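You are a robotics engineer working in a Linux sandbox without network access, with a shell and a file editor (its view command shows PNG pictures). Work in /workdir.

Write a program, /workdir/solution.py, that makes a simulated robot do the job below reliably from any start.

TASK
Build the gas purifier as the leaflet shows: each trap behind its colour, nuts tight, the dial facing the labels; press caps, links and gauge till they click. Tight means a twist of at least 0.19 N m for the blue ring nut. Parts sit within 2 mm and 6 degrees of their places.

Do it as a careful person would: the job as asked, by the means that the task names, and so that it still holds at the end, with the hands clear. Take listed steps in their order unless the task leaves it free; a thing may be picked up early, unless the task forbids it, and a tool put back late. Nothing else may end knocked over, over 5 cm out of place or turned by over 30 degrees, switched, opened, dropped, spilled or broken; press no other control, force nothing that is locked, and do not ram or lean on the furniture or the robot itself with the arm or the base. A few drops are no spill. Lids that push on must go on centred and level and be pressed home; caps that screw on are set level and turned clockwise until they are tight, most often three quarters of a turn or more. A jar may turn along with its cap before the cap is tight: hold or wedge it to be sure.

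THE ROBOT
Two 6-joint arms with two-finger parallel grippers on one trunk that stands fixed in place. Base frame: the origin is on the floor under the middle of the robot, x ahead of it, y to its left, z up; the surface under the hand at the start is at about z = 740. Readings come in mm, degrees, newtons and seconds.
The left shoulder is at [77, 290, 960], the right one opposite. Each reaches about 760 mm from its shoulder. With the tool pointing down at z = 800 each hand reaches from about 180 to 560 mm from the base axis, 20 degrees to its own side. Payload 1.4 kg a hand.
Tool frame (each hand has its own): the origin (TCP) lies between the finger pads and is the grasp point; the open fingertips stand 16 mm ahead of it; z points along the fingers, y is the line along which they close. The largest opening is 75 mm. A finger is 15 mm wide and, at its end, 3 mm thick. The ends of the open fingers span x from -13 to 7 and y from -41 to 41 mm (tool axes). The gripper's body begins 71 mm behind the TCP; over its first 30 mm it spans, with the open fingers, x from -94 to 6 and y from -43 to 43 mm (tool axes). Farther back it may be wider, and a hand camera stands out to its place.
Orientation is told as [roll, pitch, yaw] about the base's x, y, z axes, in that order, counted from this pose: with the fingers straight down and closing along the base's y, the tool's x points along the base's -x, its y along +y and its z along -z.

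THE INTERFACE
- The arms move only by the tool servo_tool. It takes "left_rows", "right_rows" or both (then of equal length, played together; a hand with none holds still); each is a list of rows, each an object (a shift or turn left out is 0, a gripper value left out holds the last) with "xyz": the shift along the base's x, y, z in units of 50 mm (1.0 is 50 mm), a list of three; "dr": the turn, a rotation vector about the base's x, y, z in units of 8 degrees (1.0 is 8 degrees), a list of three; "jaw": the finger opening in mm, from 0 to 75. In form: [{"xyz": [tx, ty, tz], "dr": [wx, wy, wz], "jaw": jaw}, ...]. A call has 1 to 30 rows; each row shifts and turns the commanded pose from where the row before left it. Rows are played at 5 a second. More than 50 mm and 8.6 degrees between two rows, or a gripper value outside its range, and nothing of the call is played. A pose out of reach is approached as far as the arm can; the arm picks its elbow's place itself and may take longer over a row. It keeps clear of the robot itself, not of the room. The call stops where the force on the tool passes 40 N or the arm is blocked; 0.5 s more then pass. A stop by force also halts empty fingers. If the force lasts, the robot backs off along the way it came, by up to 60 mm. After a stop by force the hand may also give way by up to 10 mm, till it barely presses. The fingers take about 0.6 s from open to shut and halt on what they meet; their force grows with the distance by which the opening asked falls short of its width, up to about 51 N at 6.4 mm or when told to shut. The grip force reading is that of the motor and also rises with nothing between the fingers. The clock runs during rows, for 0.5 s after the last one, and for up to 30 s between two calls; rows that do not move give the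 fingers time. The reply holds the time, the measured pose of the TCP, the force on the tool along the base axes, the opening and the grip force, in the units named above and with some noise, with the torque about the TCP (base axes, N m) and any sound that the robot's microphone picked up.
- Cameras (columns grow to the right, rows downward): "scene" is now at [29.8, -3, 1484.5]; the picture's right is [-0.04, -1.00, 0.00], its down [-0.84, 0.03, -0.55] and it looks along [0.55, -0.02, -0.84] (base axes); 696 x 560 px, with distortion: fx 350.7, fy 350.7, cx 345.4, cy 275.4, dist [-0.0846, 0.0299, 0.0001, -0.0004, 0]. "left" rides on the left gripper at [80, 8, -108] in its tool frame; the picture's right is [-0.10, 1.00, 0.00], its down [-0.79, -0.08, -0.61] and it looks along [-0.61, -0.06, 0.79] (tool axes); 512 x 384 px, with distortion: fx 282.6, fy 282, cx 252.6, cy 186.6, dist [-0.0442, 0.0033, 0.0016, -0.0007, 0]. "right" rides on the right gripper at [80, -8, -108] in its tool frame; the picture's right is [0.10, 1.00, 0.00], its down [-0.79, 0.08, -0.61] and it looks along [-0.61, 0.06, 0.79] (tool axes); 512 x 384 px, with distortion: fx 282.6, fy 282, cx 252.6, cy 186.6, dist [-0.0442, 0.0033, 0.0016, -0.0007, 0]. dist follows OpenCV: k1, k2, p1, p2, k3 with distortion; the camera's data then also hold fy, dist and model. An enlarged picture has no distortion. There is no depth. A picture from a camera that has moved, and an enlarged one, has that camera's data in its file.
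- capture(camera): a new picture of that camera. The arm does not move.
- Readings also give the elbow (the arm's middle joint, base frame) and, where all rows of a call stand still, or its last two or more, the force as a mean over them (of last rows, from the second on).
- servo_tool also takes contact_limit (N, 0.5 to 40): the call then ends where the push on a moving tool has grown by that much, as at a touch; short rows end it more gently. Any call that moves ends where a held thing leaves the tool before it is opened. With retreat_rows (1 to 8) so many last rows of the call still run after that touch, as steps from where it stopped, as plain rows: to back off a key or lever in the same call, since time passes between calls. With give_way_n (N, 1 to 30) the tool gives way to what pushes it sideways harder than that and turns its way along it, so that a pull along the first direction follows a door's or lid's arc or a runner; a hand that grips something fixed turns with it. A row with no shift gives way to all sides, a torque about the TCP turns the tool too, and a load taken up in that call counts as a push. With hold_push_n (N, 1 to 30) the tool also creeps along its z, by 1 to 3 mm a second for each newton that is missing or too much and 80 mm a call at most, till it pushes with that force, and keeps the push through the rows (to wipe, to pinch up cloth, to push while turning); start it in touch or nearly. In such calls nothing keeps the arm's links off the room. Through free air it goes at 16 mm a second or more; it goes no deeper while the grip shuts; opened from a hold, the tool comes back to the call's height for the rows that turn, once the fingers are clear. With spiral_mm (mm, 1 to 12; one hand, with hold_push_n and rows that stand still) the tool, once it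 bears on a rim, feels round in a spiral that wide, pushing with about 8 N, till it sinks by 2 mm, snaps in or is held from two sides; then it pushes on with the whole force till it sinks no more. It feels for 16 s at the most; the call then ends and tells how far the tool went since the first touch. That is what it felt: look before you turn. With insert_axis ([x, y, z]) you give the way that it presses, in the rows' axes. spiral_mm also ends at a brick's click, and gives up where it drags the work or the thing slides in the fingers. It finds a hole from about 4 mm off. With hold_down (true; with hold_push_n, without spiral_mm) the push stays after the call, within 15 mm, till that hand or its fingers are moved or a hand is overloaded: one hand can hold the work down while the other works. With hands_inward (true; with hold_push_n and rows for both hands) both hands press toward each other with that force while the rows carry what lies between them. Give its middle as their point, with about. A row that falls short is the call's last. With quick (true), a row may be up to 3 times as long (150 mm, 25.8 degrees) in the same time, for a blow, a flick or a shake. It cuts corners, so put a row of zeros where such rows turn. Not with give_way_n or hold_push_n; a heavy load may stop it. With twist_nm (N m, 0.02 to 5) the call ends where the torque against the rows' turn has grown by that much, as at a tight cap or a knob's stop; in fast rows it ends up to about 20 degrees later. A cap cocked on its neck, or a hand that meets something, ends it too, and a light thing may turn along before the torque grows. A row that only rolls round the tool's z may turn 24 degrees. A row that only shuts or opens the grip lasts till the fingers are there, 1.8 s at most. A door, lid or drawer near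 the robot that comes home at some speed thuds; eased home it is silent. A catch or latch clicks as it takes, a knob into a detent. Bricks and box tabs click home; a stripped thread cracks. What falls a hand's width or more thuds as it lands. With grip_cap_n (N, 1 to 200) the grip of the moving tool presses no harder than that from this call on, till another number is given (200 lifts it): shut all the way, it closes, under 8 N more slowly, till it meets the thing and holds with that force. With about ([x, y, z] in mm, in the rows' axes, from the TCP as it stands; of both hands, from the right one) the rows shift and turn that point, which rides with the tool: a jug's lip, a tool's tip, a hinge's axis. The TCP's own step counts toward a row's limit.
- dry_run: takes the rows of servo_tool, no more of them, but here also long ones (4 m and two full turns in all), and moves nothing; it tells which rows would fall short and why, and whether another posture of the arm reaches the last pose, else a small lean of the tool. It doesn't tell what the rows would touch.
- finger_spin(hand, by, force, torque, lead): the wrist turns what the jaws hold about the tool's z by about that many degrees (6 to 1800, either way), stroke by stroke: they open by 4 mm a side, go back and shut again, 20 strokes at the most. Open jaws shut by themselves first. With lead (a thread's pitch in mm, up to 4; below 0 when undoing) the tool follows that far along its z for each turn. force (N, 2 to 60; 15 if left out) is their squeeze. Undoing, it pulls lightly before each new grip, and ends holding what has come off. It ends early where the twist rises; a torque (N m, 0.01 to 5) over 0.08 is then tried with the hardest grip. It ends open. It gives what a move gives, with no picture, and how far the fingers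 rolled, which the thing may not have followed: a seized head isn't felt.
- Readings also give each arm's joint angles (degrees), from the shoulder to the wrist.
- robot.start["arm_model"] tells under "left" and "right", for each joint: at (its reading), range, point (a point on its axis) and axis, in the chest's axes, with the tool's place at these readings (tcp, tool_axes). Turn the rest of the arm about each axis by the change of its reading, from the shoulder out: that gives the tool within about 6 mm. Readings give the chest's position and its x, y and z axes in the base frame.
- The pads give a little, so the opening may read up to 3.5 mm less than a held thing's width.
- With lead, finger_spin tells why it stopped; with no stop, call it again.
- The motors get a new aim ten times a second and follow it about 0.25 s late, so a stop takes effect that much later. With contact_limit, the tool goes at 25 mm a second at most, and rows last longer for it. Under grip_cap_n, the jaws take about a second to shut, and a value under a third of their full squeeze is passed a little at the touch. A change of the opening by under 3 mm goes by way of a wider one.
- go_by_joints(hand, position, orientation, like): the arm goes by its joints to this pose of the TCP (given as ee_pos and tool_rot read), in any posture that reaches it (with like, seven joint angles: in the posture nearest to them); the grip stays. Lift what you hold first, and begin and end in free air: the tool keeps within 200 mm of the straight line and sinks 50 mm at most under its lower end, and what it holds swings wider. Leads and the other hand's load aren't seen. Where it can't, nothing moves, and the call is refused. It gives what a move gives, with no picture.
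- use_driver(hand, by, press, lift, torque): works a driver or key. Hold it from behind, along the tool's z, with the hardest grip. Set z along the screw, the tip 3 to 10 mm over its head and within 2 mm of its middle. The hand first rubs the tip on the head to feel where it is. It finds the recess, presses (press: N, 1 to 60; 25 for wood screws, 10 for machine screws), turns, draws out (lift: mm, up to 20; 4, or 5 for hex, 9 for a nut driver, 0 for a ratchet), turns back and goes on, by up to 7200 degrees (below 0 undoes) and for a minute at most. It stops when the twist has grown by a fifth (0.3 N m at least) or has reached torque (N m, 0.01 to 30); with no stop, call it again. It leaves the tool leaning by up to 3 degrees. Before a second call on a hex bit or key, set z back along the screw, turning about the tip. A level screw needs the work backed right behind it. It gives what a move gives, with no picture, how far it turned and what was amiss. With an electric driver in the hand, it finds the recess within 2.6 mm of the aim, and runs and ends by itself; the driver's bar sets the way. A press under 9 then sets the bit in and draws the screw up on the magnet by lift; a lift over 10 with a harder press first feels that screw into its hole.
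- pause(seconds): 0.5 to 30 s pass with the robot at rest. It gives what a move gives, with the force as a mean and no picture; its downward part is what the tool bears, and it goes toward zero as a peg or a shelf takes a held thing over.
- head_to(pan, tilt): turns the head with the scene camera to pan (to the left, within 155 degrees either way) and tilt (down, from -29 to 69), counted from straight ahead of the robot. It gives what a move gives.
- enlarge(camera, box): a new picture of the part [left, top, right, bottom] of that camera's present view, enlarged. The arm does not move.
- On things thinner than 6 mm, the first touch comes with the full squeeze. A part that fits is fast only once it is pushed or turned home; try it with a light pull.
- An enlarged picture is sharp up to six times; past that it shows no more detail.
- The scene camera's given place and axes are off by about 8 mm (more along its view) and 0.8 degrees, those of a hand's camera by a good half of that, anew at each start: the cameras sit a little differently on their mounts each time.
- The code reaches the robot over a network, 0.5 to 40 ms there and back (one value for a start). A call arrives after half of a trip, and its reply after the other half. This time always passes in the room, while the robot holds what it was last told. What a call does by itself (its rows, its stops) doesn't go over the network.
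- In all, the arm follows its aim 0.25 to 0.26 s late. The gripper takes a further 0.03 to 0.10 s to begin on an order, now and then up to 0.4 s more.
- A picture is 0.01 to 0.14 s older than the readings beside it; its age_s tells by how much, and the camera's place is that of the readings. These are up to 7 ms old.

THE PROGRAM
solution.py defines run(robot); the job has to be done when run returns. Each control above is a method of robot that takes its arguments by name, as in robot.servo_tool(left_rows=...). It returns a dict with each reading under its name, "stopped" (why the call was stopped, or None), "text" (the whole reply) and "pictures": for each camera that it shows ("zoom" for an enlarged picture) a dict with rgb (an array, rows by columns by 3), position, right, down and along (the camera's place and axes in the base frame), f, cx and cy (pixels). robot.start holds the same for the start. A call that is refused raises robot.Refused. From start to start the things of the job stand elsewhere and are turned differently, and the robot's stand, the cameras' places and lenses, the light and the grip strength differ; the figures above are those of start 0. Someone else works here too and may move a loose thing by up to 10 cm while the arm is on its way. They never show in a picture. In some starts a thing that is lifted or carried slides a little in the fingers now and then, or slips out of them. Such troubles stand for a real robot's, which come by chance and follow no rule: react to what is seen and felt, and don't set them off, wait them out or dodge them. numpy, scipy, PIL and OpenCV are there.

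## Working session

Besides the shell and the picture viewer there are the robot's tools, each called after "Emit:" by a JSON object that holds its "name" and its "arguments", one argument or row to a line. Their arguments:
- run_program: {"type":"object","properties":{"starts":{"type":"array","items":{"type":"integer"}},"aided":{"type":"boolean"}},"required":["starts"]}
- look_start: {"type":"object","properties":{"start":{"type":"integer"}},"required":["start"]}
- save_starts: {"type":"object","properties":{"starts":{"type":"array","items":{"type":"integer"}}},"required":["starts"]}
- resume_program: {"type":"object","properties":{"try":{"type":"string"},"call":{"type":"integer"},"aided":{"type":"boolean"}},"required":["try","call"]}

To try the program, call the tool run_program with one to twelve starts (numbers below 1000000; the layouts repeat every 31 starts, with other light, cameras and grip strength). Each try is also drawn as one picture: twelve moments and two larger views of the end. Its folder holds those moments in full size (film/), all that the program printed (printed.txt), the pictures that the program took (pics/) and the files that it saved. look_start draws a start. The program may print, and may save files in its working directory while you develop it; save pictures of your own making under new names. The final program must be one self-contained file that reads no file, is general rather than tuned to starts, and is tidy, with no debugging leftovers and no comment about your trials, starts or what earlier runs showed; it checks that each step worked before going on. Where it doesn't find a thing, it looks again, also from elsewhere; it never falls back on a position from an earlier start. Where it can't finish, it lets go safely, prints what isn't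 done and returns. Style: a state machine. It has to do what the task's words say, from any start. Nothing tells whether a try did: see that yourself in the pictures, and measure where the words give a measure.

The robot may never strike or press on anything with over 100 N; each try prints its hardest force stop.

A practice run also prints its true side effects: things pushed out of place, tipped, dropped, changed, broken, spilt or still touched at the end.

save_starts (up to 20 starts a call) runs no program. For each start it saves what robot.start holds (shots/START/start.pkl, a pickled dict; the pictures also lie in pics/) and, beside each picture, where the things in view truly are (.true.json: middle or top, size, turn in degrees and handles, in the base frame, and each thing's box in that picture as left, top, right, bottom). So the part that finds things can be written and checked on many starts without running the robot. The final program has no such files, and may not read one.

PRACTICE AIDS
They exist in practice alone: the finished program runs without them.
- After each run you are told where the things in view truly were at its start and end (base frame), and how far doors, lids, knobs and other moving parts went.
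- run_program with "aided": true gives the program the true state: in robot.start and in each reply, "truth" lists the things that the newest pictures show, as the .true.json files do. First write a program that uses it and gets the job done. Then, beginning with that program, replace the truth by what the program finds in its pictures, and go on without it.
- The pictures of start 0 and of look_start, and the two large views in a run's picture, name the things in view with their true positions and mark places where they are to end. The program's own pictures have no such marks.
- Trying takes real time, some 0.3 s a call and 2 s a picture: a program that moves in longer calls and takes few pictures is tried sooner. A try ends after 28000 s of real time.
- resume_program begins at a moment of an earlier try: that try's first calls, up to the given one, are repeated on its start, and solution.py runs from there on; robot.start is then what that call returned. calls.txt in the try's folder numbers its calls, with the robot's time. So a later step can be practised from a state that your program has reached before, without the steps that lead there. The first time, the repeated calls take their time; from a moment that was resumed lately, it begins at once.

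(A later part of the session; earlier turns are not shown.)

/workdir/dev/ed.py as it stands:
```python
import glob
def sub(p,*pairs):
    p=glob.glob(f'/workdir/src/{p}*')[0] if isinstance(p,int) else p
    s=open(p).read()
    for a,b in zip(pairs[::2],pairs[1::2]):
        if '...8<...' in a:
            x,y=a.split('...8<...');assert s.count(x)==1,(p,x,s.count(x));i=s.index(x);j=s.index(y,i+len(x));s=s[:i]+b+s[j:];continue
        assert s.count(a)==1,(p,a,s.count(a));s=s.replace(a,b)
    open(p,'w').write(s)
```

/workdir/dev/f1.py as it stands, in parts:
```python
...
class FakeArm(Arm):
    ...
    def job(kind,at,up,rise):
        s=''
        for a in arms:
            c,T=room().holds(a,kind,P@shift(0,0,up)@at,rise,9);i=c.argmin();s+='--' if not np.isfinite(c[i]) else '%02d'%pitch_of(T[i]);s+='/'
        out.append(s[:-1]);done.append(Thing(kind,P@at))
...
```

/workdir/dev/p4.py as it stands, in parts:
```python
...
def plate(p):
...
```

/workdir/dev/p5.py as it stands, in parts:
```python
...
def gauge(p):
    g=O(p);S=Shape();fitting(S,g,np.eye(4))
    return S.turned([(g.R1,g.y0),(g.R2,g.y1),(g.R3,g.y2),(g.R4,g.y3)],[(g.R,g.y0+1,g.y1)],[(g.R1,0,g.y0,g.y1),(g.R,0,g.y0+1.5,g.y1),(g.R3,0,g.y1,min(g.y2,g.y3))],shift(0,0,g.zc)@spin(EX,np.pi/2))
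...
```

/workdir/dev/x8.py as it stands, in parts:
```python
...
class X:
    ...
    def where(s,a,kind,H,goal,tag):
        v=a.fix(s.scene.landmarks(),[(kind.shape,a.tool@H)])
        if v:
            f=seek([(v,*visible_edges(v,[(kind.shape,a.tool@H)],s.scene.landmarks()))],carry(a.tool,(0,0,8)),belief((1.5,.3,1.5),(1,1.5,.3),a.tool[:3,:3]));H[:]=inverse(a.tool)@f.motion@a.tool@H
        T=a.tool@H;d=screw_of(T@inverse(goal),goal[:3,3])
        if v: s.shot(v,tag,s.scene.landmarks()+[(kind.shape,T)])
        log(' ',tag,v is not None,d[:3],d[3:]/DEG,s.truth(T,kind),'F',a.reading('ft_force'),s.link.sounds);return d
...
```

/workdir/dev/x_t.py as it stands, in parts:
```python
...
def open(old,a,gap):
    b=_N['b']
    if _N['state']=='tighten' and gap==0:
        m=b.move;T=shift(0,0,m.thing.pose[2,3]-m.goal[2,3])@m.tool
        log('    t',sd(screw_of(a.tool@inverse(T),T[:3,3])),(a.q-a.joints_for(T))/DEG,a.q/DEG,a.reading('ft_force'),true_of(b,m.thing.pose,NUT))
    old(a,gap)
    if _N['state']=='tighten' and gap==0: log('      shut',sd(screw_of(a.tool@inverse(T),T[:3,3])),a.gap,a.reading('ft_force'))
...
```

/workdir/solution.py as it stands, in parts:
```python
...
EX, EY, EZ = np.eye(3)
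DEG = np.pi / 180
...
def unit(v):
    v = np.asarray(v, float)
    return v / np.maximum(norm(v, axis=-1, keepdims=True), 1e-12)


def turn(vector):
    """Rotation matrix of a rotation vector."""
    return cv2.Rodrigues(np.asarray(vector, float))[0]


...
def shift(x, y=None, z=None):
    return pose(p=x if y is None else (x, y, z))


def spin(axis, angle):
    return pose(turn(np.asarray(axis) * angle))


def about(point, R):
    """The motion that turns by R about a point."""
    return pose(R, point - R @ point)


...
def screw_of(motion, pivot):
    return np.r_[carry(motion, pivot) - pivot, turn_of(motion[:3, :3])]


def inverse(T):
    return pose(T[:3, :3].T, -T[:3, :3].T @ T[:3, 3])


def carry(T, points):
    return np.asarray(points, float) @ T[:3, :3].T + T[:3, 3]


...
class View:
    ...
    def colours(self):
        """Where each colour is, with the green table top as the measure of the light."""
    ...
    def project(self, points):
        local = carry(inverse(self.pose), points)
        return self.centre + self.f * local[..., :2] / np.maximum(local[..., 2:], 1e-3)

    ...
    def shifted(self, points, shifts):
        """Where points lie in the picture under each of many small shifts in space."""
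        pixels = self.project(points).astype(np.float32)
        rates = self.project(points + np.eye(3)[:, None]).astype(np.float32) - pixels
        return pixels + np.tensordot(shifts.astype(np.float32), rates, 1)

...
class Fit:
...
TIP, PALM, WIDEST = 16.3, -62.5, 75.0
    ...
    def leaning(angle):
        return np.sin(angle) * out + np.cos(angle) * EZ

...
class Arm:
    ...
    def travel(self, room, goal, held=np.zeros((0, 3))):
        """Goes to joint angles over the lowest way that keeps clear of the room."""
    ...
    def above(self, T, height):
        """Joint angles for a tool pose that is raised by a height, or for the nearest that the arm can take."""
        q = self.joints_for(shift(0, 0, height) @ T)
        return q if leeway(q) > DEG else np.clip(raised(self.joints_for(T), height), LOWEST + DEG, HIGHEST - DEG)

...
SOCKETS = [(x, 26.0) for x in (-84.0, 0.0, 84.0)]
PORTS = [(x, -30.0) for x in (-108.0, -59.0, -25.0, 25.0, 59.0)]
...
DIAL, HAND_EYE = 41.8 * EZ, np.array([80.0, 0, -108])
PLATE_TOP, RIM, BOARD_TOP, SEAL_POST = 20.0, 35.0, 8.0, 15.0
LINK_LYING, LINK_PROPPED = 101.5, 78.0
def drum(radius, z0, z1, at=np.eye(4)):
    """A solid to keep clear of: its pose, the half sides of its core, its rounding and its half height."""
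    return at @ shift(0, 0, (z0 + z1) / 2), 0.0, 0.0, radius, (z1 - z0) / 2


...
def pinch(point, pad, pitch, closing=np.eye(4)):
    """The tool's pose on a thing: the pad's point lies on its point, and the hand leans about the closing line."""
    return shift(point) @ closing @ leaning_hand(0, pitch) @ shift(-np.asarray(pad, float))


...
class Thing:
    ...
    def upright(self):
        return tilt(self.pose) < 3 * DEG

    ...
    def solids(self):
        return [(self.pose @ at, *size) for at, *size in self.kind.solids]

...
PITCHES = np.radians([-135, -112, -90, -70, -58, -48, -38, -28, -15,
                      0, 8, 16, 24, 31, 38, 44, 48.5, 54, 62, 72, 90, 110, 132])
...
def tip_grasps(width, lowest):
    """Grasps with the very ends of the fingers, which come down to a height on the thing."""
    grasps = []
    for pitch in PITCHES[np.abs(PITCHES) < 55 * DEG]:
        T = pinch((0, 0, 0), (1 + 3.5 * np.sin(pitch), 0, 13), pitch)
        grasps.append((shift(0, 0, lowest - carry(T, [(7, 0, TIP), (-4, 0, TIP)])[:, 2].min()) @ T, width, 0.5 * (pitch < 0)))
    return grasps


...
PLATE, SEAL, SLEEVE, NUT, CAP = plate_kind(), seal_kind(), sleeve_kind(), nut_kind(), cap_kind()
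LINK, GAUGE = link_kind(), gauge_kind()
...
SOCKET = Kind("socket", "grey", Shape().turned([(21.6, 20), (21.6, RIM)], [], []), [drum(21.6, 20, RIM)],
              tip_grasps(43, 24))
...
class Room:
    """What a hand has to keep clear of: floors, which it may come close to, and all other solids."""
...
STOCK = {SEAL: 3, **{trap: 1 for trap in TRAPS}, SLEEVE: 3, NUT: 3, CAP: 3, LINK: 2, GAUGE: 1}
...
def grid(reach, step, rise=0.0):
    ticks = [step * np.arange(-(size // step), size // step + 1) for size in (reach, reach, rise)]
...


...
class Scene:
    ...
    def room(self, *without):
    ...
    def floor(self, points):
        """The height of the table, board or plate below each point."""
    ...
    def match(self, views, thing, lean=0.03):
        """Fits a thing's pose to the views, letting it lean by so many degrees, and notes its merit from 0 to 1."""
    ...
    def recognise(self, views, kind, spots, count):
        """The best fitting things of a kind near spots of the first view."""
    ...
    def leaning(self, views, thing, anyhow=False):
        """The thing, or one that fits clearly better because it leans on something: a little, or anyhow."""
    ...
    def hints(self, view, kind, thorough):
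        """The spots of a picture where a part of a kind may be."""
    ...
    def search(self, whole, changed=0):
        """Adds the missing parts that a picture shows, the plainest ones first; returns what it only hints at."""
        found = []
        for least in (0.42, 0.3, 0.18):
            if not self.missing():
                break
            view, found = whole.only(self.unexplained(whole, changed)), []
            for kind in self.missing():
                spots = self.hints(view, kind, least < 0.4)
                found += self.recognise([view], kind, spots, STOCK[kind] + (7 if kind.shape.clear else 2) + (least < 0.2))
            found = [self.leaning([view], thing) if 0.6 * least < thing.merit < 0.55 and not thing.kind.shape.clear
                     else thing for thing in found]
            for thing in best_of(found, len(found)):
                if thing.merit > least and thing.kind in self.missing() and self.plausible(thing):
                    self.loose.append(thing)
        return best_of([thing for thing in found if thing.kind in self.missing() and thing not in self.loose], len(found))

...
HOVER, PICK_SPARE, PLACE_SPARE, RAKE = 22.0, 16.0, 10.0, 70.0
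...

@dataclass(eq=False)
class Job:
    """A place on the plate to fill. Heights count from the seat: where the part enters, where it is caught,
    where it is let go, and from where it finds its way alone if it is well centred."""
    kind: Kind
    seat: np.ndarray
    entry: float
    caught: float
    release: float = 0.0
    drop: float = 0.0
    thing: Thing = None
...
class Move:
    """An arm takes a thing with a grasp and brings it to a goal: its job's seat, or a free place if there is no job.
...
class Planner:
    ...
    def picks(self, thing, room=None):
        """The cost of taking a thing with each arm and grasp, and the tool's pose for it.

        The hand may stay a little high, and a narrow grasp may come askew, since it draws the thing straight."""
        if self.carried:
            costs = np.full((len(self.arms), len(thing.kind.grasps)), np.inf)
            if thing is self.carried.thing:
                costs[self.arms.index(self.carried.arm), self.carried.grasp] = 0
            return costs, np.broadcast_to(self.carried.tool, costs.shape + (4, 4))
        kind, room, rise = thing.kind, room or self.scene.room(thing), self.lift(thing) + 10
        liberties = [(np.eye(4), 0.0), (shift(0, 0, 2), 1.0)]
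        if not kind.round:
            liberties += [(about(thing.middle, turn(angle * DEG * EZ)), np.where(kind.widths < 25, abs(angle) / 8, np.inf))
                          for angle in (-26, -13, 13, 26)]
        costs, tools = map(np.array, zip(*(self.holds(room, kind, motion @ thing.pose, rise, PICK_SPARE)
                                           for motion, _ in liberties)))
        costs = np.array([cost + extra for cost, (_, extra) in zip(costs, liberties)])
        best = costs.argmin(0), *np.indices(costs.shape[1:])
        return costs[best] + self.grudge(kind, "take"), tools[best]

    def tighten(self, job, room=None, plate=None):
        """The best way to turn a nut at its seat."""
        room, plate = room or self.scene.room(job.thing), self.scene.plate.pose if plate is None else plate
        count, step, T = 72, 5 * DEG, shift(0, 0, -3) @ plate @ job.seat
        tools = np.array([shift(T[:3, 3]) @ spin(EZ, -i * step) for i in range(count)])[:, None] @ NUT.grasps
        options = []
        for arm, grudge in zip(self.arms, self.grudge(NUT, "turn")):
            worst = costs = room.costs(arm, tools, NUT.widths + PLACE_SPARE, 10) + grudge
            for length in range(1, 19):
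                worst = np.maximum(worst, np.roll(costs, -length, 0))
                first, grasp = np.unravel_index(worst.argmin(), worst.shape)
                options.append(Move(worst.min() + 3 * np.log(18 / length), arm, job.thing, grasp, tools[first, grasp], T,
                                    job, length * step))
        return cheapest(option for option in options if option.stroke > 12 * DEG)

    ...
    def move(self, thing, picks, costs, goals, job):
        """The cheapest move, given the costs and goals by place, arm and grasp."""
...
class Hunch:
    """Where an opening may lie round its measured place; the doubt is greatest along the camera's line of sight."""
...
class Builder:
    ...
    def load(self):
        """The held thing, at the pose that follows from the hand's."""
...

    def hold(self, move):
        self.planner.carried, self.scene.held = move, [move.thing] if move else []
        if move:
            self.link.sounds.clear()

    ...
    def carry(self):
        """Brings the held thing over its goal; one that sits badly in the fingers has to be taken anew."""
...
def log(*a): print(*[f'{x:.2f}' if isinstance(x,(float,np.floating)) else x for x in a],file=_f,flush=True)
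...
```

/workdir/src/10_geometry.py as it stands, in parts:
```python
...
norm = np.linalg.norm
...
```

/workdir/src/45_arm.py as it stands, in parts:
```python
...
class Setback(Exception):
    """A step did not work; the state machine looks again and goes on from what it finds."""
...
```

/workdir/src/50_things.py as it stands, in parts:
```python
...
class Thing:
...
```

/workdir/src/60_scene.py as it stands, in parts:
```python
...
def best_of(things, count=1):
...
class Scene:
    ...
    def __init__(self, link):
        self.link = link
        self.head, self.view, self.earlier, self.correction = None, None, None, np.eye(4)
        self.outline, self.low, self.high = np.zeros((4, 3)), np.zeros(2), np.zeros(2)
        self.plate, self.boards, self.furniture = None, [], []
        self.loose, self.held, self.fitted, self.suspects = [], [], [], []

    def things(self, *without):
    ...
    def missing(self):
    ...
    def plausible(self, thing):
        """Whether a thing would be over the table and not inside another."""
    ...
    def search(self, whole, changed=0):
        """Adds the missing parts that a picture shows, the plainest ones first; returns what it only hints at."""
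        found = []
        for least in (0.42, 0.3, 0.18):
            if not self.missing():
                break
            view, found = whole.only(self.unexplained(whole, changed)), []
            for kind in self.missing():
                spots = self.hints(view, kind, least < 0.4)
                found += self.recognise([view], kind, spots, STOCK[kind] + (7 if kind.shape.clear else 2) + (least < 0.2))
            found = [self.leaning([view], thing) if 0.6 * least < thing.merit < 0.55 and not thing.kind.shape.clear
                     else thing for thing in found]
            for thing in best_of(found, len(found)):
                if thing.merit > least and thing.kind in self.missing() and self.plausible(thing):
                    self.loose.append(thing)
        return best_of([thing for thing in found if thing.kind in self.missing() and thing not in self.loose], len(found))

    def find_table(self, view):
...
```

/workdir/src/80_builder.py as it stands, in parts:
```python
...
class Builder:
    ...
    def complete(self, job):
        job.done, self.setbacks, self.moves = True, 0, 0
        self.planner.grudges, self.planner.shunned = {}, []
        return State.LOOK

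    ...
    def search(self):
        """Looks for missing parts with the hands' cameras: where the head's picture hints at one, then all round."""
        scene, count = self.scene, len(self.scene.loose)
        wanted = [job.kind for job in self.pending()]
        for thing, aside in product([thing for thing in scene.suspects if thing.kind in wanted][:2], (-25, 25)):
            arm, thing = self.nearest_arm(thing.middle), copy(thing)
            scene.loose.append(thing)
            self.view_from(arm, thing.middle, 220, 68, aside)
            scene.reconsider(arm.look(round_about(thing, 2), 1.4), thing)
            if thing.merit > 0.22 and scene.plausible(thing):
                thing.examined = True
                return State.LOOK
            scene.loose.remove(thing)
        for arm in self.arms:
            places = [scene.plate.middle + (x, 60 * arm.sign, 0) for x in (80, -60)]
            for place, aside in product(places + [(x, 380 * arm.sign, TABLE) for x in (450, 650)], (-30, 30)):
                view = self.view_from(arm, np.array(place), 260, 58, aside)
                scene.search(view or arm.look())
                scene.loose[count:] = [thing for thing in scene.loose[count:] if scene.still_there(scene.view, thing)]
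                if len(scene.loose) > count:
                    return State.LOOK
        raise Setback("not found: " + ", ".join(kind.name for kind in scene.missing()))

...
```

```bash
cd /workdir; cat > /tmp/e.py <<'E'
from ed import sub
sub(80,'''            scene.loose.remove(thing)
            raise Setback(f"the {kind.name} is not where it was")
''','''            scene.loose.remove(thing)
            scene.phantoms.append(Thing(kind, before))
            raise Setback(f"the {kind.name} is not where it was")
''','''        self.planner.grudges, self.planner.shunned = {}, []
''','''        self.planner.grudges, self.planner.shunned, self.scene.phantoms = {}, [], []
''')
sub(60,'''        self.loose, self.held, self.fitted, self.suspects = [], [], [], []
''','''        self.loose, self.held, self.fitted, self.suspects, self.phantoms = [], [], [], [], []
''','''                if thing.merit > least and thing.kind in self.missing() and self.plausible(thing):
                    self.loose.append(thing)
        return best_of([thing for thing in found if thing.kind in self.missing() and thing not in self.loose], len(found))
''','''                refuted = sum(old.kind is thing.kind and norm(old.middle - thing.middle) < 20 for old in self.phantoms)
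                sure = thing.merit > max(least, 0.18 + 0.08 * refuted)
                if sure and thing.kind in self.missing() and self.plausible(thing):
                    self.loose.append(thing)
        left = [thing for thing in found if thing.kind in self.missing() and thing not in self.loose]
        return best_of(left, len(left))
''')
E
PYTHONPATH=dev python3 /tmp/e.py; cat src/20_shape.py src/30_view.py; awk 'length>120' src/*.py | wc -l; python3 -m pyflakes --version; python3 -m pycodestyle --version
```

```text
# ---------------------------------------------------------------- shapes

class Shape:
    """The visible edges and the solids of a rigid thing, in its own frame."""

    def __init__(self, clear=False):
        self.clear = clear
        self.points, self.tangents = np.zeros((0, 3)), np.zeros((0, 3))
        self.spine = np.zeros((0, 7))
        self.tubes = np.zeros((0, 9))
        self.hulls, self.paints = [], {}

    def edge(self, points, tangents):
        self.points = np.vstack([self.points, points])
        self.tangents = np.vstack([self.tangents, np.broadcast_to(tangents, np.shape(points))])

    def ring(self, radius, z, at=np.eye(4)):
        count = int(14.01 + 2 * radius)
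        a = np.arange(count) * 2 * np.pi / count
        radial = np.c_[np.cos(a), np.sin(a), 0 * a]
        self.edge(carry(at, radius * radial + z * EZ), np.cross(EZ, radial) @ at[:3, :3].T)

    def line(self, a, b, step=3.0):
        a, b = np.asarray(a, float), np.asarray(b, float)
        count = max(2, int(norm(b - a) / step + 0.47))
        self.edge(a + np.outer((np.arange(count) + 0.5) / count, b - a), unit(b - a))

    def loop(self, corners, step=3.0):
        for a, b in zip(corners, np.roll(corners, -1, axis=0)):
            self.line(a, b, step)

    def flank(self, a, b, radius, step=2.5):
        """The two outlines of a cylinder, which depend on where it is seen from."""
        a, b = np.asarray(a, float), np.asarray(b, float)
        count = max(1, int(norm(b - a) / step + 0.47))
        rows = [[*(a + (i + 0.5) / count * (b - a)), *unit(b - a), radius] for i in range(count)]
        self.spine = np.vstack([self.spine, rows])

    def tube(self, a, b, radius, bore=0.0):
        a, b = np.asarray(a, float), np.asarray(b, float)
        self.tubes = np.vstack([self.tubes, [*a, *unit(b - a), norm(b - a), radius, bore]])

    def hull(self, corners):
        self.hulls.append(np.unique(ConvexHull(corners).equations.round(5), axis=0))

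    def turned(self, rings, flanks, tubes, at=np.eye(4)):
        """A turned piece: rings (r, z), flanks (r, z0, z1) and solids (r, bore, z0, z1)."""
        for radius, z in rings:
            self.ring(radius, z, at)
        for radius, z0, z1 in flanks:
            self.flank(carry(at, z0 * EZ), carry(at, z1 * EZ), radius)
        for radius, bore, z0, z1 in tubes:
            self.tube(carry(at, z0 * EZ), carry(at, z1 * EZ), radius, bore)
        return self

    def paint(self, colour, rings, at=np.eye(4)):
        """Notes the colour of the surface along rings (r, z)."""
        a = np.arange(12) * np.pi / 6
        rings = [carry(at, np.c_[r * np.cos(a), r * np.sin(a), z + 0 * a]) for r, z in rings]
        self.paints[colour] = np.vstack([self.paints.get(colour, np.zeros((0, 3))), *rings])
        return self

    def outline(self, eye):
        """Points and tangents of all edges as seen from eye, hidden ones included."""
        centre, axis, radius = self.spine[:, :3], self.spine[:, 3:6], self.spine[:, 6:]
        out = eye - centre
        out -= axis * np.sum(out * axis, 1, keepdims=True)
        near = np.minimum(radius / np.maximum(norm(out, axis=1, keepdims=True), 1e-6), 1)
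        out = unit(out)
        middle, aside = centre + radius * near * out, radius * np.sqrt(1 - near ** 2) * np.cross(axis, out)
        return (np.vstack([self.points, middle + aside, middle - aside]),
                np.vstack([self.tangents, axis, axis]))

    def hides(self, points, eye, grown=-0.15):
        """Which points have one of the solids between them and eye."""
        hidden = np.zeros(len(points), bool)
        if self.clear:
            return hidden
        rays = eye - points
        if len(self.tubes):
            foot, axis = self.tubes[:, :3], self.tubes[:, 3:6]
            length, radius, bore = self.tubes[:, 6:].T
            z0, dz = points @ axis.T - np.sum(foot * axis, 1), rays @ axis.T + 1e-9
            a = np.sum(rays ** 2, 1)[:, None] - dz ** 2 + 1e-6
            b = np.sum(points * rays, 1)[:, None] - rays @ foot.T - z0 * dz
            c = np.sum(points ** 2, 1)[:, None] - 2 * points @ foot.T + np.sum(foot ** 2, 1) - z0 ** 2
            ends = (-grown - z0) / dz, (length + grown - z0) / dz
            first, last = np.maximum(np.minimum(*ends), 0), np.minimum(np.maximum(*ends), 1)

            def run_inside(r):
                half = np.sqrt(np.maximum(b * b - a * (c - r * r), 0))
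                return np.maximum(np.minimum((half - b) / a, last) - np.maximum((-half - b) / a, first), 0)

            hollow = np.where(bore > 0, np.maximum(bore - grown, 0), 0)
            hidden |= (run_inside(radius + grown) - run_inside(hollow) > 1e-5).any(1)
        for planes in self.hulls:
            rate = rays @ planes[:, :3].T + 1e-9
            cross = (grown - points @ planes[:, :3].T - planes[:, 3]) / rate
            hidden |= (np.where(rate < 0, cross, 0).max(1, initial=0)
                       < np.where(rate > 0, cross, 1).min(1, initial=1))
        return hidden


def rectangle(x, y, half_x, half_y, z):
    return np.array([[x + i * half_x, y + j * half_y, z] for i, j in ((-1, -1), (1, -1), (1, 1), (-1, 1))])


def block(low, high):
    return np.array([[x, y, z] for x in (low[0], high[0]) for y in (low[1], high[1]) for z in (low[2], high[2])],
                    float)


# ---------------------------------------------------------------- pictures and edge fitting

class View:
    """An undistorted picture with the pose of its camera (x right, y down, z along the view)."""

    def __init__(self, picture):
        self.rgb = np.ascontiguousarray(picture["rgb"], np.uint8)
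        axes = np.c_[picture["right"], picture["down"], picture["along"]]
        self.given = pose(Rotation.from_matrix(axes).as_matrix(), picture["position"])
        self.pose = self.given
        self.f, self.centre = picture["f"], np.array([picture["cx"], picture["cy"]])
        self.size = np.array(self.rgb.shape[1::-1])
        self.screens, self.free = [], None

    @property
    def eye(self):
        return self.pose[:3, 3]

    @property
    def lens(self):
        return np.array([[self.f, 0, self.centre[0]], [0, self.f, self.centre[1]], [0, 0, 1]])

    @cached_property
    def tensor(self):
        """Products of the colour gradients, from which the contrast across any direction follows."""
        tensor = np.zeros(self.rgb.shape, np.float32)
        for channel in cv2.split(self.rgb):
            image = cv2.GaussianBlur(channel.astype(np.float32), (0, 0), 0.8)
            gx, gy = cv2.Scharr(image, -1, 1, 0, scale=1 / 32), cv2.Scharr(image, -1, 0, 1, scale=1 / 32)
            for i, (a, b) in enumerate(((gx, gx), (gx, gy), (gy, gy))):
                tensor[..., i] += a * b
        return tensor

    @cached_property
    def grain(self):
        return float(np.sqrt(np.percentile(self.tensor[::4, ::4, 0] + self.tensor[::4, ::4, 2], 40)))

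    @cached_property
    def field(self):
        """The direction of the edges, as the cosine and sine of twice its angle, at half the picture's size."""
        xx, xy, yy = cv2.split(self.tensor)
        scale = xx + yy + (1.5 + 2.5 * self.grain) ** 2
        field = cv2.resize(cv2.merge([(xx - yy) / scale, 2 * xy / scale]), None, fx=0.5, fy=0.5,
                           interpolation=cv2.INTER_AREA)
        return cv2.GaussianBlur(field, (0, 0), 0.9)

    @cached_property
    def colours(self):
        """Where each colour is, with the green table top as the measure of the light."""
        rgb = cv2.GaussianBlur(self.rgb, (0, 0), 1).astype(np.float32)
        sample = rgb[::6, ::6].copy()
        green = cv2.inRange(cv2.cvtColor(sample, cv2.COLOR_RGB2HSV), (105.0, 0.12, 30.0), (178.0, 0.4, 250.0)) > 0
        rgb *= (0.79, 1, 0.89) / np.median(sample[green], 0) if green.mean() > 0.03 else 1 / sample.mean()
        hue, depth, light = cv2.split(cv2.cvtColor(rgb, cv2.COLOR_RGB2HSV, rgb))
        depth *= light > 0.22
        greenish = depth * ((hue > 95) & (hue < 192))
        return {"table": (greenish > 0.09) & (depth < 0.33) & (light > 0.45), "clear": greenish < 0.17,
                "light": (depth < 0.14) & (light > 0.9) & (greenish < 0.1), "pale": (depth < 0.2) & (light > 0.6),
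                "black": (depth < 0.15) & (light < 0.88) & (greenish < 0.06) | (depth < 0.3) & (light < 0.42),
                "red": (hue < 13) & (depth > 0.48) & (light > 0.5), "green": (greenish > 0.29) & (light < 1.2),
                "orange": (hue > 12) & (hue < 42) & (depth > 0.28) & (light > 0.4),
                "copper": (hue > 7) & (hue < 62) & (depth > 0.3), "blue": (hue > 205) & (hue < 235) & (depth > 0.45)}

    def project(self, points):
        local = carry(inverse(self.pose), points)
        return self.centre + self.f * local[..., :2] / np.maximum(local[..., 2:], 1e-3)

    def shows(self, points, border=3):
        """Which points lie in the picture, and in its free part if it has one."""
        pixels = self.project(points)
        inside = ((pixels > border) & (pixels < self.size - 1 - border)).all(-1)
        if self.free is not None:
            cols, rows = pixels[inside].round().astype(int).T
            inside[inside] = self.free[rows, cols] > 0
        return inside

    @property
    def whole(self):
        whole = copy(self)
        whole.free = None
        return whole

    def only(self, free):
        """The same view, cut down to a mask."""
        field, colours, part = self.field, self.colours, copy(self)
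        part.free, part.colours = free, colours
        part.field = field * (cv2.resize(free, field.shape[1::-1]) > 0)[..., None]
        return part

    def rays(self, pixels):
        flat = (np.asarray(pixels, float) - self.centre) / self.f
        return unit(np.concatenate([flat, np.ones_like(flat[..., :1])], -1) @ self.pose[:3, :3].T)

    def on_level(self, pixels, z):
        rays = self.rays(pixels)
        return self.eye + rays * (z - self.eye[2]) / rays[..., 2:]

    def normals(self, points, tangents):
        pixels = self.project(points)
        along = unit(self.project(points + 0.05 * tangents) - pixels)
        return pixels, np.c_[-along[:, 1], along[:, 0]]

    def edges_near(self, pixels, normals, reach, keep=5):
        """Offsets and strengths (0 to 1) of the edges that cross each normal within reach pixels."""
        steps = np.arange(-reach - 1, reach + 2)
        spots = (pixels[:, None] + steps[None, :, None] * normals[:, None]).astype(np.float32)
        xx, xy, yy = np.moveaxis(cv2.remap(self.tensor, spots, None, cv2.INTER_LINEAR), 2, 0)
        nx, ny = normals[:, :1], normals[:, 1:]
        across = nx * nx * xx + 2 * nx * ny * xy + ny * ny * yy
        contrast = np.sqrt(np.maximum(across, 0))
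        before, here, after = contrast[:, :-2], contrast[:, 1:-1], contrast[:, 2:]
        facing = np.clip(1 - 5 * (1 - across / (xx + yy + 1e-6)), 0, 1)[:, 1:-1]
        strength = ((here > before) & (here >= after)) * facing * here ** 2 / (here ** 2 + (1 + 2 * self.grain) ** 2)
        offset = steps[1:-1] + 0.5 * (after - before) / np.maximum(2 * here - before - after, 1e-6) * (strength > 0)
        best = np.argsort(-strength * (1 - 0.5 * np.abs(offset) / (reach + 1)), 1)[:, :keep]
        return np.take_along_axis(offset, best, 1), np.take_along_axis(strength, best, 1)

    def best_shifts(self, pixels, normals, reach, count=1):
        """Picture shifts within reach pixels at which the given edges meet most edges of the picture."""
        cells = np.clip((pixels + 0.5) // 2, 0, np.array(self.field.shape[1::-1]) - 1).astype(int)
        (left, top), (width, height), pad = cells.min(0), np.ptp(cells, axis=0) + 1, int(reach / 2) + 1
        stencil = np.zeros((height, width, 2), np.float32)
        np.add.at(stencil, (cells[:, 1] - top, cells[:, 0] - left), doubled(normals))
        field = cv2.copyMakeBorder(self.field, pad, pad, pad, pad, cv2.BORDER_CONSTANT)
        score = cv2.matchTemplate(field[top:top + height + 2 * pad, left:left + width + 2 * pad], stencil, cv2.TM_CCORR)
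        rows, cols = np.nonzero(score == cv2.dilate(score, np.ones((5, 5))))
        order = np.argsort(-score[rows, cols])[:count]
        return (np.c_[cols[order], rows[order]] - pad) * 2.0

    def shifted(self, points, shifts):
        """Where points lie in the picture under each of many small shifts in space."""
        pixels = self.project(points).astype(np.float32)
        rates = self.project(points + np.eye(3)[:, None]).astype(np.float32) - pixels
        return pixels + np.tensordot(shifts.astype(np.float32), rates, 1)

    def votes(self, points, tangents, shifts):
        """How well edges agree with the picture under each shift."""
        field = cv2.remap(self.field, (self.shifted(points, shifts) - 0.5) / 2, None, cv2.INTER_LINEAR)
        return field.reshape(len(shifts), -1) @ doubled(self.normals(points, tangents)[1]).ravel()

    def tinted(self, colour, points, shifts):
        """The share of the points that meet a colour under each shift."""
        return cv2.remap(self.colours[colour].view(np.uint8), self.shifted(points, shifts), None, cv2.INTER_NEAREST).mean(1)


def doubled(normals):
    nx, ny = normals.T
    return np.c_[nx * nx - ny * ny, 2 * nx * ny].astype(np.float32) / len(normals)


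def visible_edges(view, bodies, screens=()):
    """Edge points and tangents of (shape, pose) bodies that neither they nor the screens hide."""
    points, tangents = [np.zeros((0, 3))], [np.zeros((0, 3))]
    for shape, T in bodies:
        P, D = shape.outline(carry(inverse(T), view.eye))
        P = carry(T, P)
        seen = view.shows(P)
        points.append(P[seen])
        tangents.append(D[seen] @ T[:3, :3].T)
    points, tangents = np.vstack(points), np.vstack(tangents)
    for group, grown in ((bodies, -0.15), (screens, 0.3), (view.screens, 1.5)):
        for shape, T in group:
            back = inverse(T)
            seen = ~shape.hides(carry(back, points), carry(back, view.eye), grown)
            points, tangents = points[seen], tangents[seen]
    return points, tangents


def belief(mm, degrees, axes=np.eye(3)):
    """Information matrix of a pose that is known to so many mm and degrees along the given axes."""
    spread = np.r_[np.broadcast_to(mm, 3), np.broadcast_to(degrees, 3) * DEG]
    frame = np.kron(np.eye(2), axes)
    return frame @ np.diag(spread ** -2.0) @ frame.T


class Fit:
    """A rigid motion that lays model edges on picture edges, with the share of edges that it meets."""

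    def __init__(self, motion, score, count, information):
        self.motion, self.score, self.count, self.information = motion, score, count, information


def align(sightings, pivot, prior, start=np.eye(4), widths=(6, 3, 1.5, 0.8)):
    """Moves edges (view, points, tangents) rigidly onto the pictures' edges, from coarse to fine."""
    motion, information, met = start, prior, np.zeros(0)
    sightings = [s for s in sightings if len(s[1])]
    if not sightings:
        return Fit(motion, 0.0, 0, prior)
    for width in widths:
        found = []
        for view, points, tangents in sightings:
            pixels, normals = view.normals(carry(motion, points), tangents @ motion[:3, :3].T)
            found.append((pixels, normals, *view.edges_near(pixels, normals, int(2.5 * width + 1.5))))
        for _ in range(4):
            centre = carry(motion, pivot)
            information = prior.copy()
            pull = -prior @ screw_of(motion, pivot)
            met = []
            for (view, points, _), (pixels, normals, offset, strength) in zip(sightings, found):
                moved = carry(motion, points)
                miss = offset - np.sum((view.project(moved) - pixels) * normals, 1)[:, None]
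                likely = strength * np.exp(-0.5 * (miss / width) ** 2)
                total = likely.sum(1)
                error = np.sum(likely * miss, 1) / (total + 1e-9)
                weight = total / (total + 0.25) / (1.5 * width) ** 2
                J = pixel_rates(view, moved, normals, centre)
                information += (J * weight[:, None]).T @ J
                pull += J.T @ (weight * error)
                met.append((strength * np.exp(-0.5 * (miss / max(width, 1.2)) ** 2)).max(1))
            motion = screw(np.linalg.solve(information, pull), centre) @ motion
    met = np.concatenate(met)
    return Fit(motion, float(met.mean()), len(met), information)


def pixel_rates(view, points, directions, pivot):
    """How fast points move along picture directions under a small shift and turn about the pivot."""
    local = carry(inverse(view.pose), points)
    flat = local[:, :2] / local[:, 2:]
    slope = (np.c_[directions, -np.sum(directions * flat, 1)] * view.f / local[:, 2:]) @ view.pose[:3, :3].T
    return np.c_[slope, np.cross(points - pivot, slope)]


def seek(sightings, pivot, prior, count=3):
    """Like align, but tries every likely place that the prior allows in the first picture."""
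    sightings = [s for s in sightings if len(s[1]) > 5]
    if not sightings:
        return Fit(np.eye(4), 0.0, 0, prior)
    view, points, tangents = sightings[0]
    spread = np.linalg.inv(prior)
    middle = pixel_rates(view, np.tile(points.mean(0), (2, 1)), np.eye(2), pivot)
    wander = middle @ spread @ middle.T
    gain = spread @ middle.T @ np.linalg.inv(wander + np.eye(2))
    reach = min(2.8 * np.sqrt(np.linalg.eigvalsh(wander)[-1]), 170)
    root = np.linalg.cholesky(spread - gain @ middle @ spread + 1e-12 * np.eye(6))
    rates = pixel_rates(view, points, view.normals(points, tangents)[1], pivot)
    _, sizes, ways = np.linalg.svd(rates @ root / np.sqrt(len(points)), full_matrices=False)
    fits = []
    for k in (0,) if sizes[0] < 3 else (0, -1.3, 1.3) if sizes[0] < 8 else (0, -0.9, 0.9, -1.8, 1.8):
        step = k * root @ ways[0]
        start = screw(step, pivot)
        shifts = np.zeros((1, 2)) if reach < 7 else view.best_shifts(
            *view.normals(carry(start, points), tangents @ start[:3, :3].T), reach, count)
        fits += [align(sightings, pivot, prior, screw(step + gain @ s, pivot), (4, 2, 1.2)) for s in shifts]

    def merit(fit):
        step = screw_of(fit.motion, pivot)
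        return fit.score - 0.003 * step @ prior @ step

    return align(sightings, pivot, prior, max(fits, key=merit).motion, (1.2, 0.8))
25
python3.13: No module named pyflakes
python3.13: No module named pycodestyle
```

```bash
cd /workdir; awk 'length>120{print substr(FILENAME,5,2)":"$0}' src/*.py; python3 - <<'E'
import ast,re,glob
s=''.join(open(f).read() for f in sorted(glob.glob('/workdir/src/[0-9]*.py')))
t=ast.parse(s)
names=set()
for n in ast.walk(t):
    if isinstance(n,(ast.FunctionDef,ast.ClassDef)): names.add(n.name)
    if isinstance(n,ast.Name) and isinstance(n.ctx,ast.Store): names.add(n.id)
    if isinstance(n,ast.Attribute) and isinstance(n.ctx,ast.Store): names.add(n.attr)
    if isinstance(n,ast.arg): names.add(n.arg)
print([n for n in names if len(re.findall(r'\b'+n+r'\b',s))<2])
for f in ast.walk(t):
    if isinstance(f,ast.FunctionDef):
        st={n.id for n in ast.walk(f) if isinstance(n,ast.Name) and isinstance(n.ctx,ast.Store)}|{a.arg for a in f.args.args};ld={n.id for n in ast.walk(f) if isinstance(n,ast.Name) and isinstance(n.ctx,ast.Load)}
        u=st-ld-{'_','self'}
        if u: print(f.name,u)
E
```

```text
30:        return cv2.remap(self.colours[colour].view(np.uint8), self.shifted(points, shifts), None, cv2.INTER_NEAREST).mean(1)
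50:                   (1 + 3 * np.sin(2 * pitch), 0, np.interp(abs(np.sin(pitch)), (0.68, 0.8), depths)), pitch), width, 0.0)
50:        grasps.append((shift(0, 0, lowest - carry(T, [(7, 0, TIP), (-4, 0, TIP)])[:, 2].min()) @ T, width, 0.5 * (pitch < 0)))
50:    solids += [drum(7, 20, 32, shift(*port, 0)) for port in PORTS] + [drum(21.6, 20, RIM, shift(*at, 0)) for at in SOCKETS]
50:        shape.turned([(7, 20), (3.5, 20), (7, BOARD_TOP)], [(7, BOARD_TOP, 20)], [(7, 0, BOARD_TOP, 20)], shift(x, y, 0))
50:    grasps += [(pinch((0, 0, 37), (1 + 3 * np.sin(pitch), 0, 14.5), pitch, spin(EX, LINK_LYING * DEG) @ spin(EZ, half)), 6, 2)
50:    shape = Shape().turned([(28.2, 0.5), (28.2, 16.4), (27.05, 18), (18.5, 18), (18.5, 14), (22.5, 0)], [(28.25, 1, 16)],
60:        return [thing for thing in [self.plate, *self.boards, *self.loose, *self.fitted] if thing and thing not in without]
60:                found += self.recognise([view], kind, spots, STOCK[kind] + (7 if kind.shape.clear else 2) + (least < 0.2))
60:        _, labels, stats, _ = cv2.connectedComponentsWithStats(cv2.morphologyEx(above, cv2.MORPH_CLOSE, np.ones((31, 31))))
60:        found = self.recognise(views, thing.kind, [self.view.project(thing.middle)], 1) + [self.match(views, copy(thing))]
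60:            best = best_of([best, self.leaning(views, self.leaning(views, Thing(thing.kind, thing.pose), anyhow=True))])[0]
70:        under = [solid for other in self.scene.fitted if norm((other.middle - thing.middle)[:2]) < 15 for solid in other.solids]
70:            liberties += [(about(thing.middle, turn(angle * DEG * EZ)), np.where(kind.widths < 25, abs(angle) / 8, np.inf))
70:                options.append(Move(worst.min() + 3 * np.log(18 / length), arm, job.thing, grasp, tools[first, grasp], T,
70:        rim = scene.floor((cores[:, :, None] + grid(kind.girth + 6, kind.girth + 6)).reshape(-1, 3)).reshape(len(cores), -1)
70:        """Poses in which a link lies with its bow on a board's edge: from flat on the floor, no hand gets it upright."""
70:        poses = [board.pose @ spin(EZ, side * np.pi / 2) @ shift(along, board.solids[0][2 - side % 2] - 0.7, 0) @ posture
70:            costs = Room([scene.plate.solids[0]], scene.plate.solids[1:]).costs(arm, tools, SOCKET.widths + PICK_SPARE, 45)
80:        """Measures how the held thing sits in the fingers; anew, it may have slid down, or rolled if it is the gauge."""
80:            guesses = [(thing.pose @ about(DIAL, turn(roll * DEG * EY)), (2.5, 0.5, 2.5), (4, 4, 1.5), (roll / 100) ** 2)
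80:            carried.arm.travel(scene.room(), carried.arm.above(carried.tool, 130), carry(self.grip, carried.thing.kind.corners))
80:        if thing.merit > 0.2 and norm(screw_of(thing.pose @ inverse(before), thing.middle) / np.repeat([6, 8 * DEG], 3)) > 1:
80:        arm.travel(room, arm.above(self.tool_for(job.entry if job else 0), HOVER), carry(self.grip, move.thing.kind.corners))
80:        hunch = Hunch(unit(self.load.middle - (arm.tool @ arm.mount)[:3, 3]), 1 if job.kind in (SEAL, LINK, GAUGE) else 1.7)
['set_down', 'choose', 'calibrate', 'press', 'inspect', 'approach', 'finish', 'recover', 'check']
```

```bash
cd /workdir; cat > /tmp/e.py <<'E'
from ed import sub
sub(30,'''        return cv2.remap(self.colours[colour].view(np.uint8), self.shifted(points, shifts), None, cv2.INTER_NEAREST).mean(1)
''','''        mask = self.colours[colour].view(np.uint8)
        return cv2.remap(mask, self.shifted(points, shifts), None, cv2.INTER_NEAREST).mean(1)
''','''class Fit:
...8<...def align''','''@dataclass(eq=False)
class Fit:
    """A rigid motion that lays model edges on picture edges, with the share of edges that it meets."""
    motion: np.ndarray
    score: float
    count: int
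    information: np.ndarray


''')
sub(50,'''    return [(pinch((middle + rise * np.sign(...8<...

def tube_grasps''','''    grasps = []
    for pitch in PITCHES:
        pad = 1 + 3 * np.sin(2 * pitch), 0, np.interp(abs(np.sin(pitch)), (0.68, 0.8), depths)
        grasps.append((pinch((middle + rise * np.sign(np.cos(pitch).round(3))) * EZ, pad, pitch), width, 0.0))
    return grasps
''',
'''        grasps.append((shift(0, 0, lowest - carry(T, [(7, 0, TIP), (-4, 0, TIP)])[:, 2].min()) @ T, width, 0.5 * (pitch < 0)))
''','''        ends = carry(T, [(7, 0, TIP), (-4, 0, TIP)])
        grasps.append((shift(0, 0, lowest - ends[:, 2].min()) @ T, width, 0.5 * (pitch < 0)))
''',
'''for port in PORTS] + [drum(21.6, 20, RIM, shift(*at, 0)) for at in SOCKETS]
''','''for port in PORTS]
    solids += [drum(21.6, 20, RIM, shift(*socket, 0)) for socket in SOCKETS]
''',
'''[(7, BOARD_TOP, 20)], [(7, 0, BOARD_TOP, 20)], shift(x, y, 0))''','''[(7, BOARD_TOP, 20)], [(7, 0, BOARD_TOP, 20)],
                     shift(x, y, 0))''',
'''    grasps += [(pinch((0, 0, 37), (1 + 3 * np.sin(pitch), 0, 14.5), pitch, spin(EX, LINK_LYING * DEG) @ spin(EZ, half)), 6, 2)
''','''    lying = spin(EX, LINK_LYING * DEG)
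    grasps += [(pinch((0, 0, 37), (1 + 3 * np.sin(pitch), 0, 14.5), pitch, lying @ spin(EZ, half)), 6, 2)
''',
'''(18.5, 14), (22.5, 0)], [(28.25, 1, 16)],
                           [(28.1''','''(18.5, 14), (22.5, 0)],
                           [(28.25, 1, 16)], [(28.1''')
sub(60,'''        return [thing for thing in [self.plate, *self.boards, *self.loose, *self.fitted] if thing and thing not in without]
''','''        things = [self.plate, *self.boards, *self.loose, *self.fitted]
        return [thing for thing in things if thing and thing not in without]
''','''                spots = self.hints(view, kind, least < 0.4)
                found += self.recognise([view], kind, spots, STOCK[kind] + (7 if kind.shape.clear else 2) + (least < 0.2))
''','''                count = STOCK[kind] + (7 if kind.shape.clear else 2) + (least < 0.2)
                found += self.recognise([view], kind, self.hints(view, kind, least < 0.4), count)
''','''        _, labels, stats, _ = cv2.connectedComponentsWithStats(cv2.morphologyEx(above, cv2.MORPH_CLOSE, np.ones((31, 31))))
''','''        above = cv2.morphologyEx(above, cv2.MORPH_CLOSE, np.ones((31, 31)))
        _, labels, stats, _ = cv2.connectedComponentsWithStats(above)
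''','''        found = self.recognise(views, thing.kind, [self.view.project(thing.middle)], 1) + [self.match(views, copy(thing))]
        best = self.leaning(views, best_of(found)[0])
        if best.merit < 0.27:
            best = best_of([best, self.leaning(views, self.leaning(views, Thing(thing.kind, thing.pose), anyhow=True))])[0]
''','''        found = self.recognise(views, thing.kind, [self.view.project(thing.middle)], 1)
        best = self.leaning(views, best_of(found + [self.match(views, copy(thing))])[0])
        if best.merit < 0.27:
            propped = self.leaning(views, Thing(thing.kind, thing.pose), anyhow=True)
            best = best_of([best, self.leaning(views, propped)])[0]
''')
sub(70,'''        under = [solid for other in self.scene.fitted if norm((other.middle - thing.middle)[:2]) < 15 for solid in other.solids]
''','''        under = [solid for other in self.scene.fitted if norm((other.middle - thing.middle)[:2]) < 15
                 for solid in other.solids]
''','''        if not kind.round:
            liberties += [(about(thing.middle, turn(angle * DEG * EZ)), np.where(kind.widths < 25, abs(angle) / 8, np.inf))
                          for angle in (-26, -13, 13, 26)]
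''','''        for angle in () if kind.round else (-26, -13, 13, 26):
            extra = np.where(kind.widths < 25, abs(angle) / 8, np.inf)
            liberties.append((about(thing.middle, turn(angle * DEG * EZ)), extra))
''','''                options.append(Move(worst.min() + 3 * np.log(18 / length), arm, job.thing, grasp, tools[first, grasp], T,
                                    job, length * step))
''','''                cost = worst.min() + 3 * np.log(18 / length)
                options.append(Move(cost, arm, job.thing, grasp, tools[first, grasp], T, job, length * step))
''','''        rim = scene.floor((cores[:, :, None] + grid(kind.girth + 6, kind.girth + 6)).reshape(-1, 3)).reshape(len(cores), -1)
''','''        rim = cores[:, :, None] + grid(kind.girth + 6, kind.girth + 6)
        rim = scene.floor(rim.reshape(-1, 3)).reshape(len(cores), -1)
''','''        """Poses in which a link lies with its bow on a board's edge: from flat on the floor, no hand gets it upright."""
''','''        """Poses in which a link lies with its bow on a board's edge: no hand gets it upright from flat."""
''','''        poses = [board.pose @ spin(EZ, side * np.pi / 2) @ shift(along, board.solids[0][2 - side % 2] - 0.7, 0) @ posture
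                 for board, side, along in product(self.scene.boards, range(4), (-80, -27, 27, 80))]
''','''        edges = [board.pose @ spin(EZ, side * np.pi / 2) @ shift(0, board.solids[0][2 - side % 2] - 0.7, 0)
                 for board in self.scene.boards for side in range(4)]
        poses = [edge @ shift(along, 0, 0) @ posture for edge in edges for along in (-80, -27, 27, 80)]
''','''        options = []
        for arm in self.arms:
            costs = Room([scene.plate.solids[0]], scene.plate.solids[1:]).costs(arm, tools, SOCKET.widths + PICK_SPARE, 45)
''','''        options, on_plate = [], Room(scene.plate.solids[:1], scene.plate.solids[1:])
        for arm in self.arms:
            costs = on_plate.costs(arm, tools, SOCKET.widths + PICK_SPARE, 45)
''')
sub(80,'''"""Measures how the held thing sits in the fingers; anew, it may have slid down, or rolled if it is the gauge."""''',
'''"""Measures how the held thing sits in the fingers; anew, it may have slid down, and the gauge rolled."""''',
'''            guesses = [(thing.pose @ about(DIAL, turn(roll * DEG * EY)), (2.5, 0.5, 2.5), (4, 4, 1.5), (roll / 100) ** 2)
                       for roll in (range(-24, 25, 6) if thing.kind is GAUGE else [0])]
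''','''            guesses = [(thing.pose @ about(DIAL, turn(roll * EY)), (2.5, 0.5, 2.5), (4, 4, 1.5), roll ** 2 / 3)
                       for roll in np.radians(range(-24, 25, 6) if thing.kind is GAUGE else [0])]
''','''            carried.arm.travel(scene.room(), carried.arm.above(carried.tool, 130), carry(self.grip, carried.thing.kind.corners))
''','''            carried.arm.travel(scene.room(), carried.arm.above(carried.tool, 130), self.bulk)
''','''        if thing.merit > 0.2 and norm(screw_of(thing.pose @ inverse(before), thing.middle) / np.repeat([6, 8 * DEG], 3)) > 1:
''','''        change = screw_of(thing.pose @ inverse(before), thing.middle) / np.repeat([6, 8 * DEG], 3)
        if thing.merit > 0.2 and norm(change) > 1:
''','''HOVER), carry(self.grip, move.thing.kind.corners))
''','''HOVER), self.bulk)
''','''        hunch = Hunch(unit(self.load.middle - (arm.tool @ arm.mount)[:3, 3]), 1 if job.kind in (SEAL, LINK, GAUGE) else 1.7)
''','''        sight = unit(self.load.middle - (arm.tool @ arm.mount)[:3, 3])
        hunch = Hunch(sight, 1 if job.kind in (SEAL, LINK, GAUGE) else 1.7)
''','''    def hold(self, move):
''','''    @property
    def bulk(self):
        """The held thing's corners in the tool's frame."""
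        return carry(self.grip, self.move.thing.kind.corners)

    def hold(self, move):
''')
E
PYTHONPATH=dev python3 /tmp/e.py; awk 'length>120{print substr(FILENAME,5,2)":"$0}' src/*.py; ./mk 'STOP=lambda b:b.setbacks>10'; grep -n -B3 -A3 '^# ------' solution.py | grep -c . ; timeout 500 python3 dev/f2.py 0 6 8 25 27 2>&1 | cut -c1-250 | tail -12
```

```text
79
0 h3.4: Elink 13s
6 h3.5: greL20>18_ greL16>16(1) linR37>36~ 18s
8 h3.4: 11s
25 h3.4: sleL44>44(12) 9s
27 h3.6: sleL49>48(14) sleL2>2_ capR42>36_ capL0>0_ capL46>44(7) gauR54>54~ 14s
```

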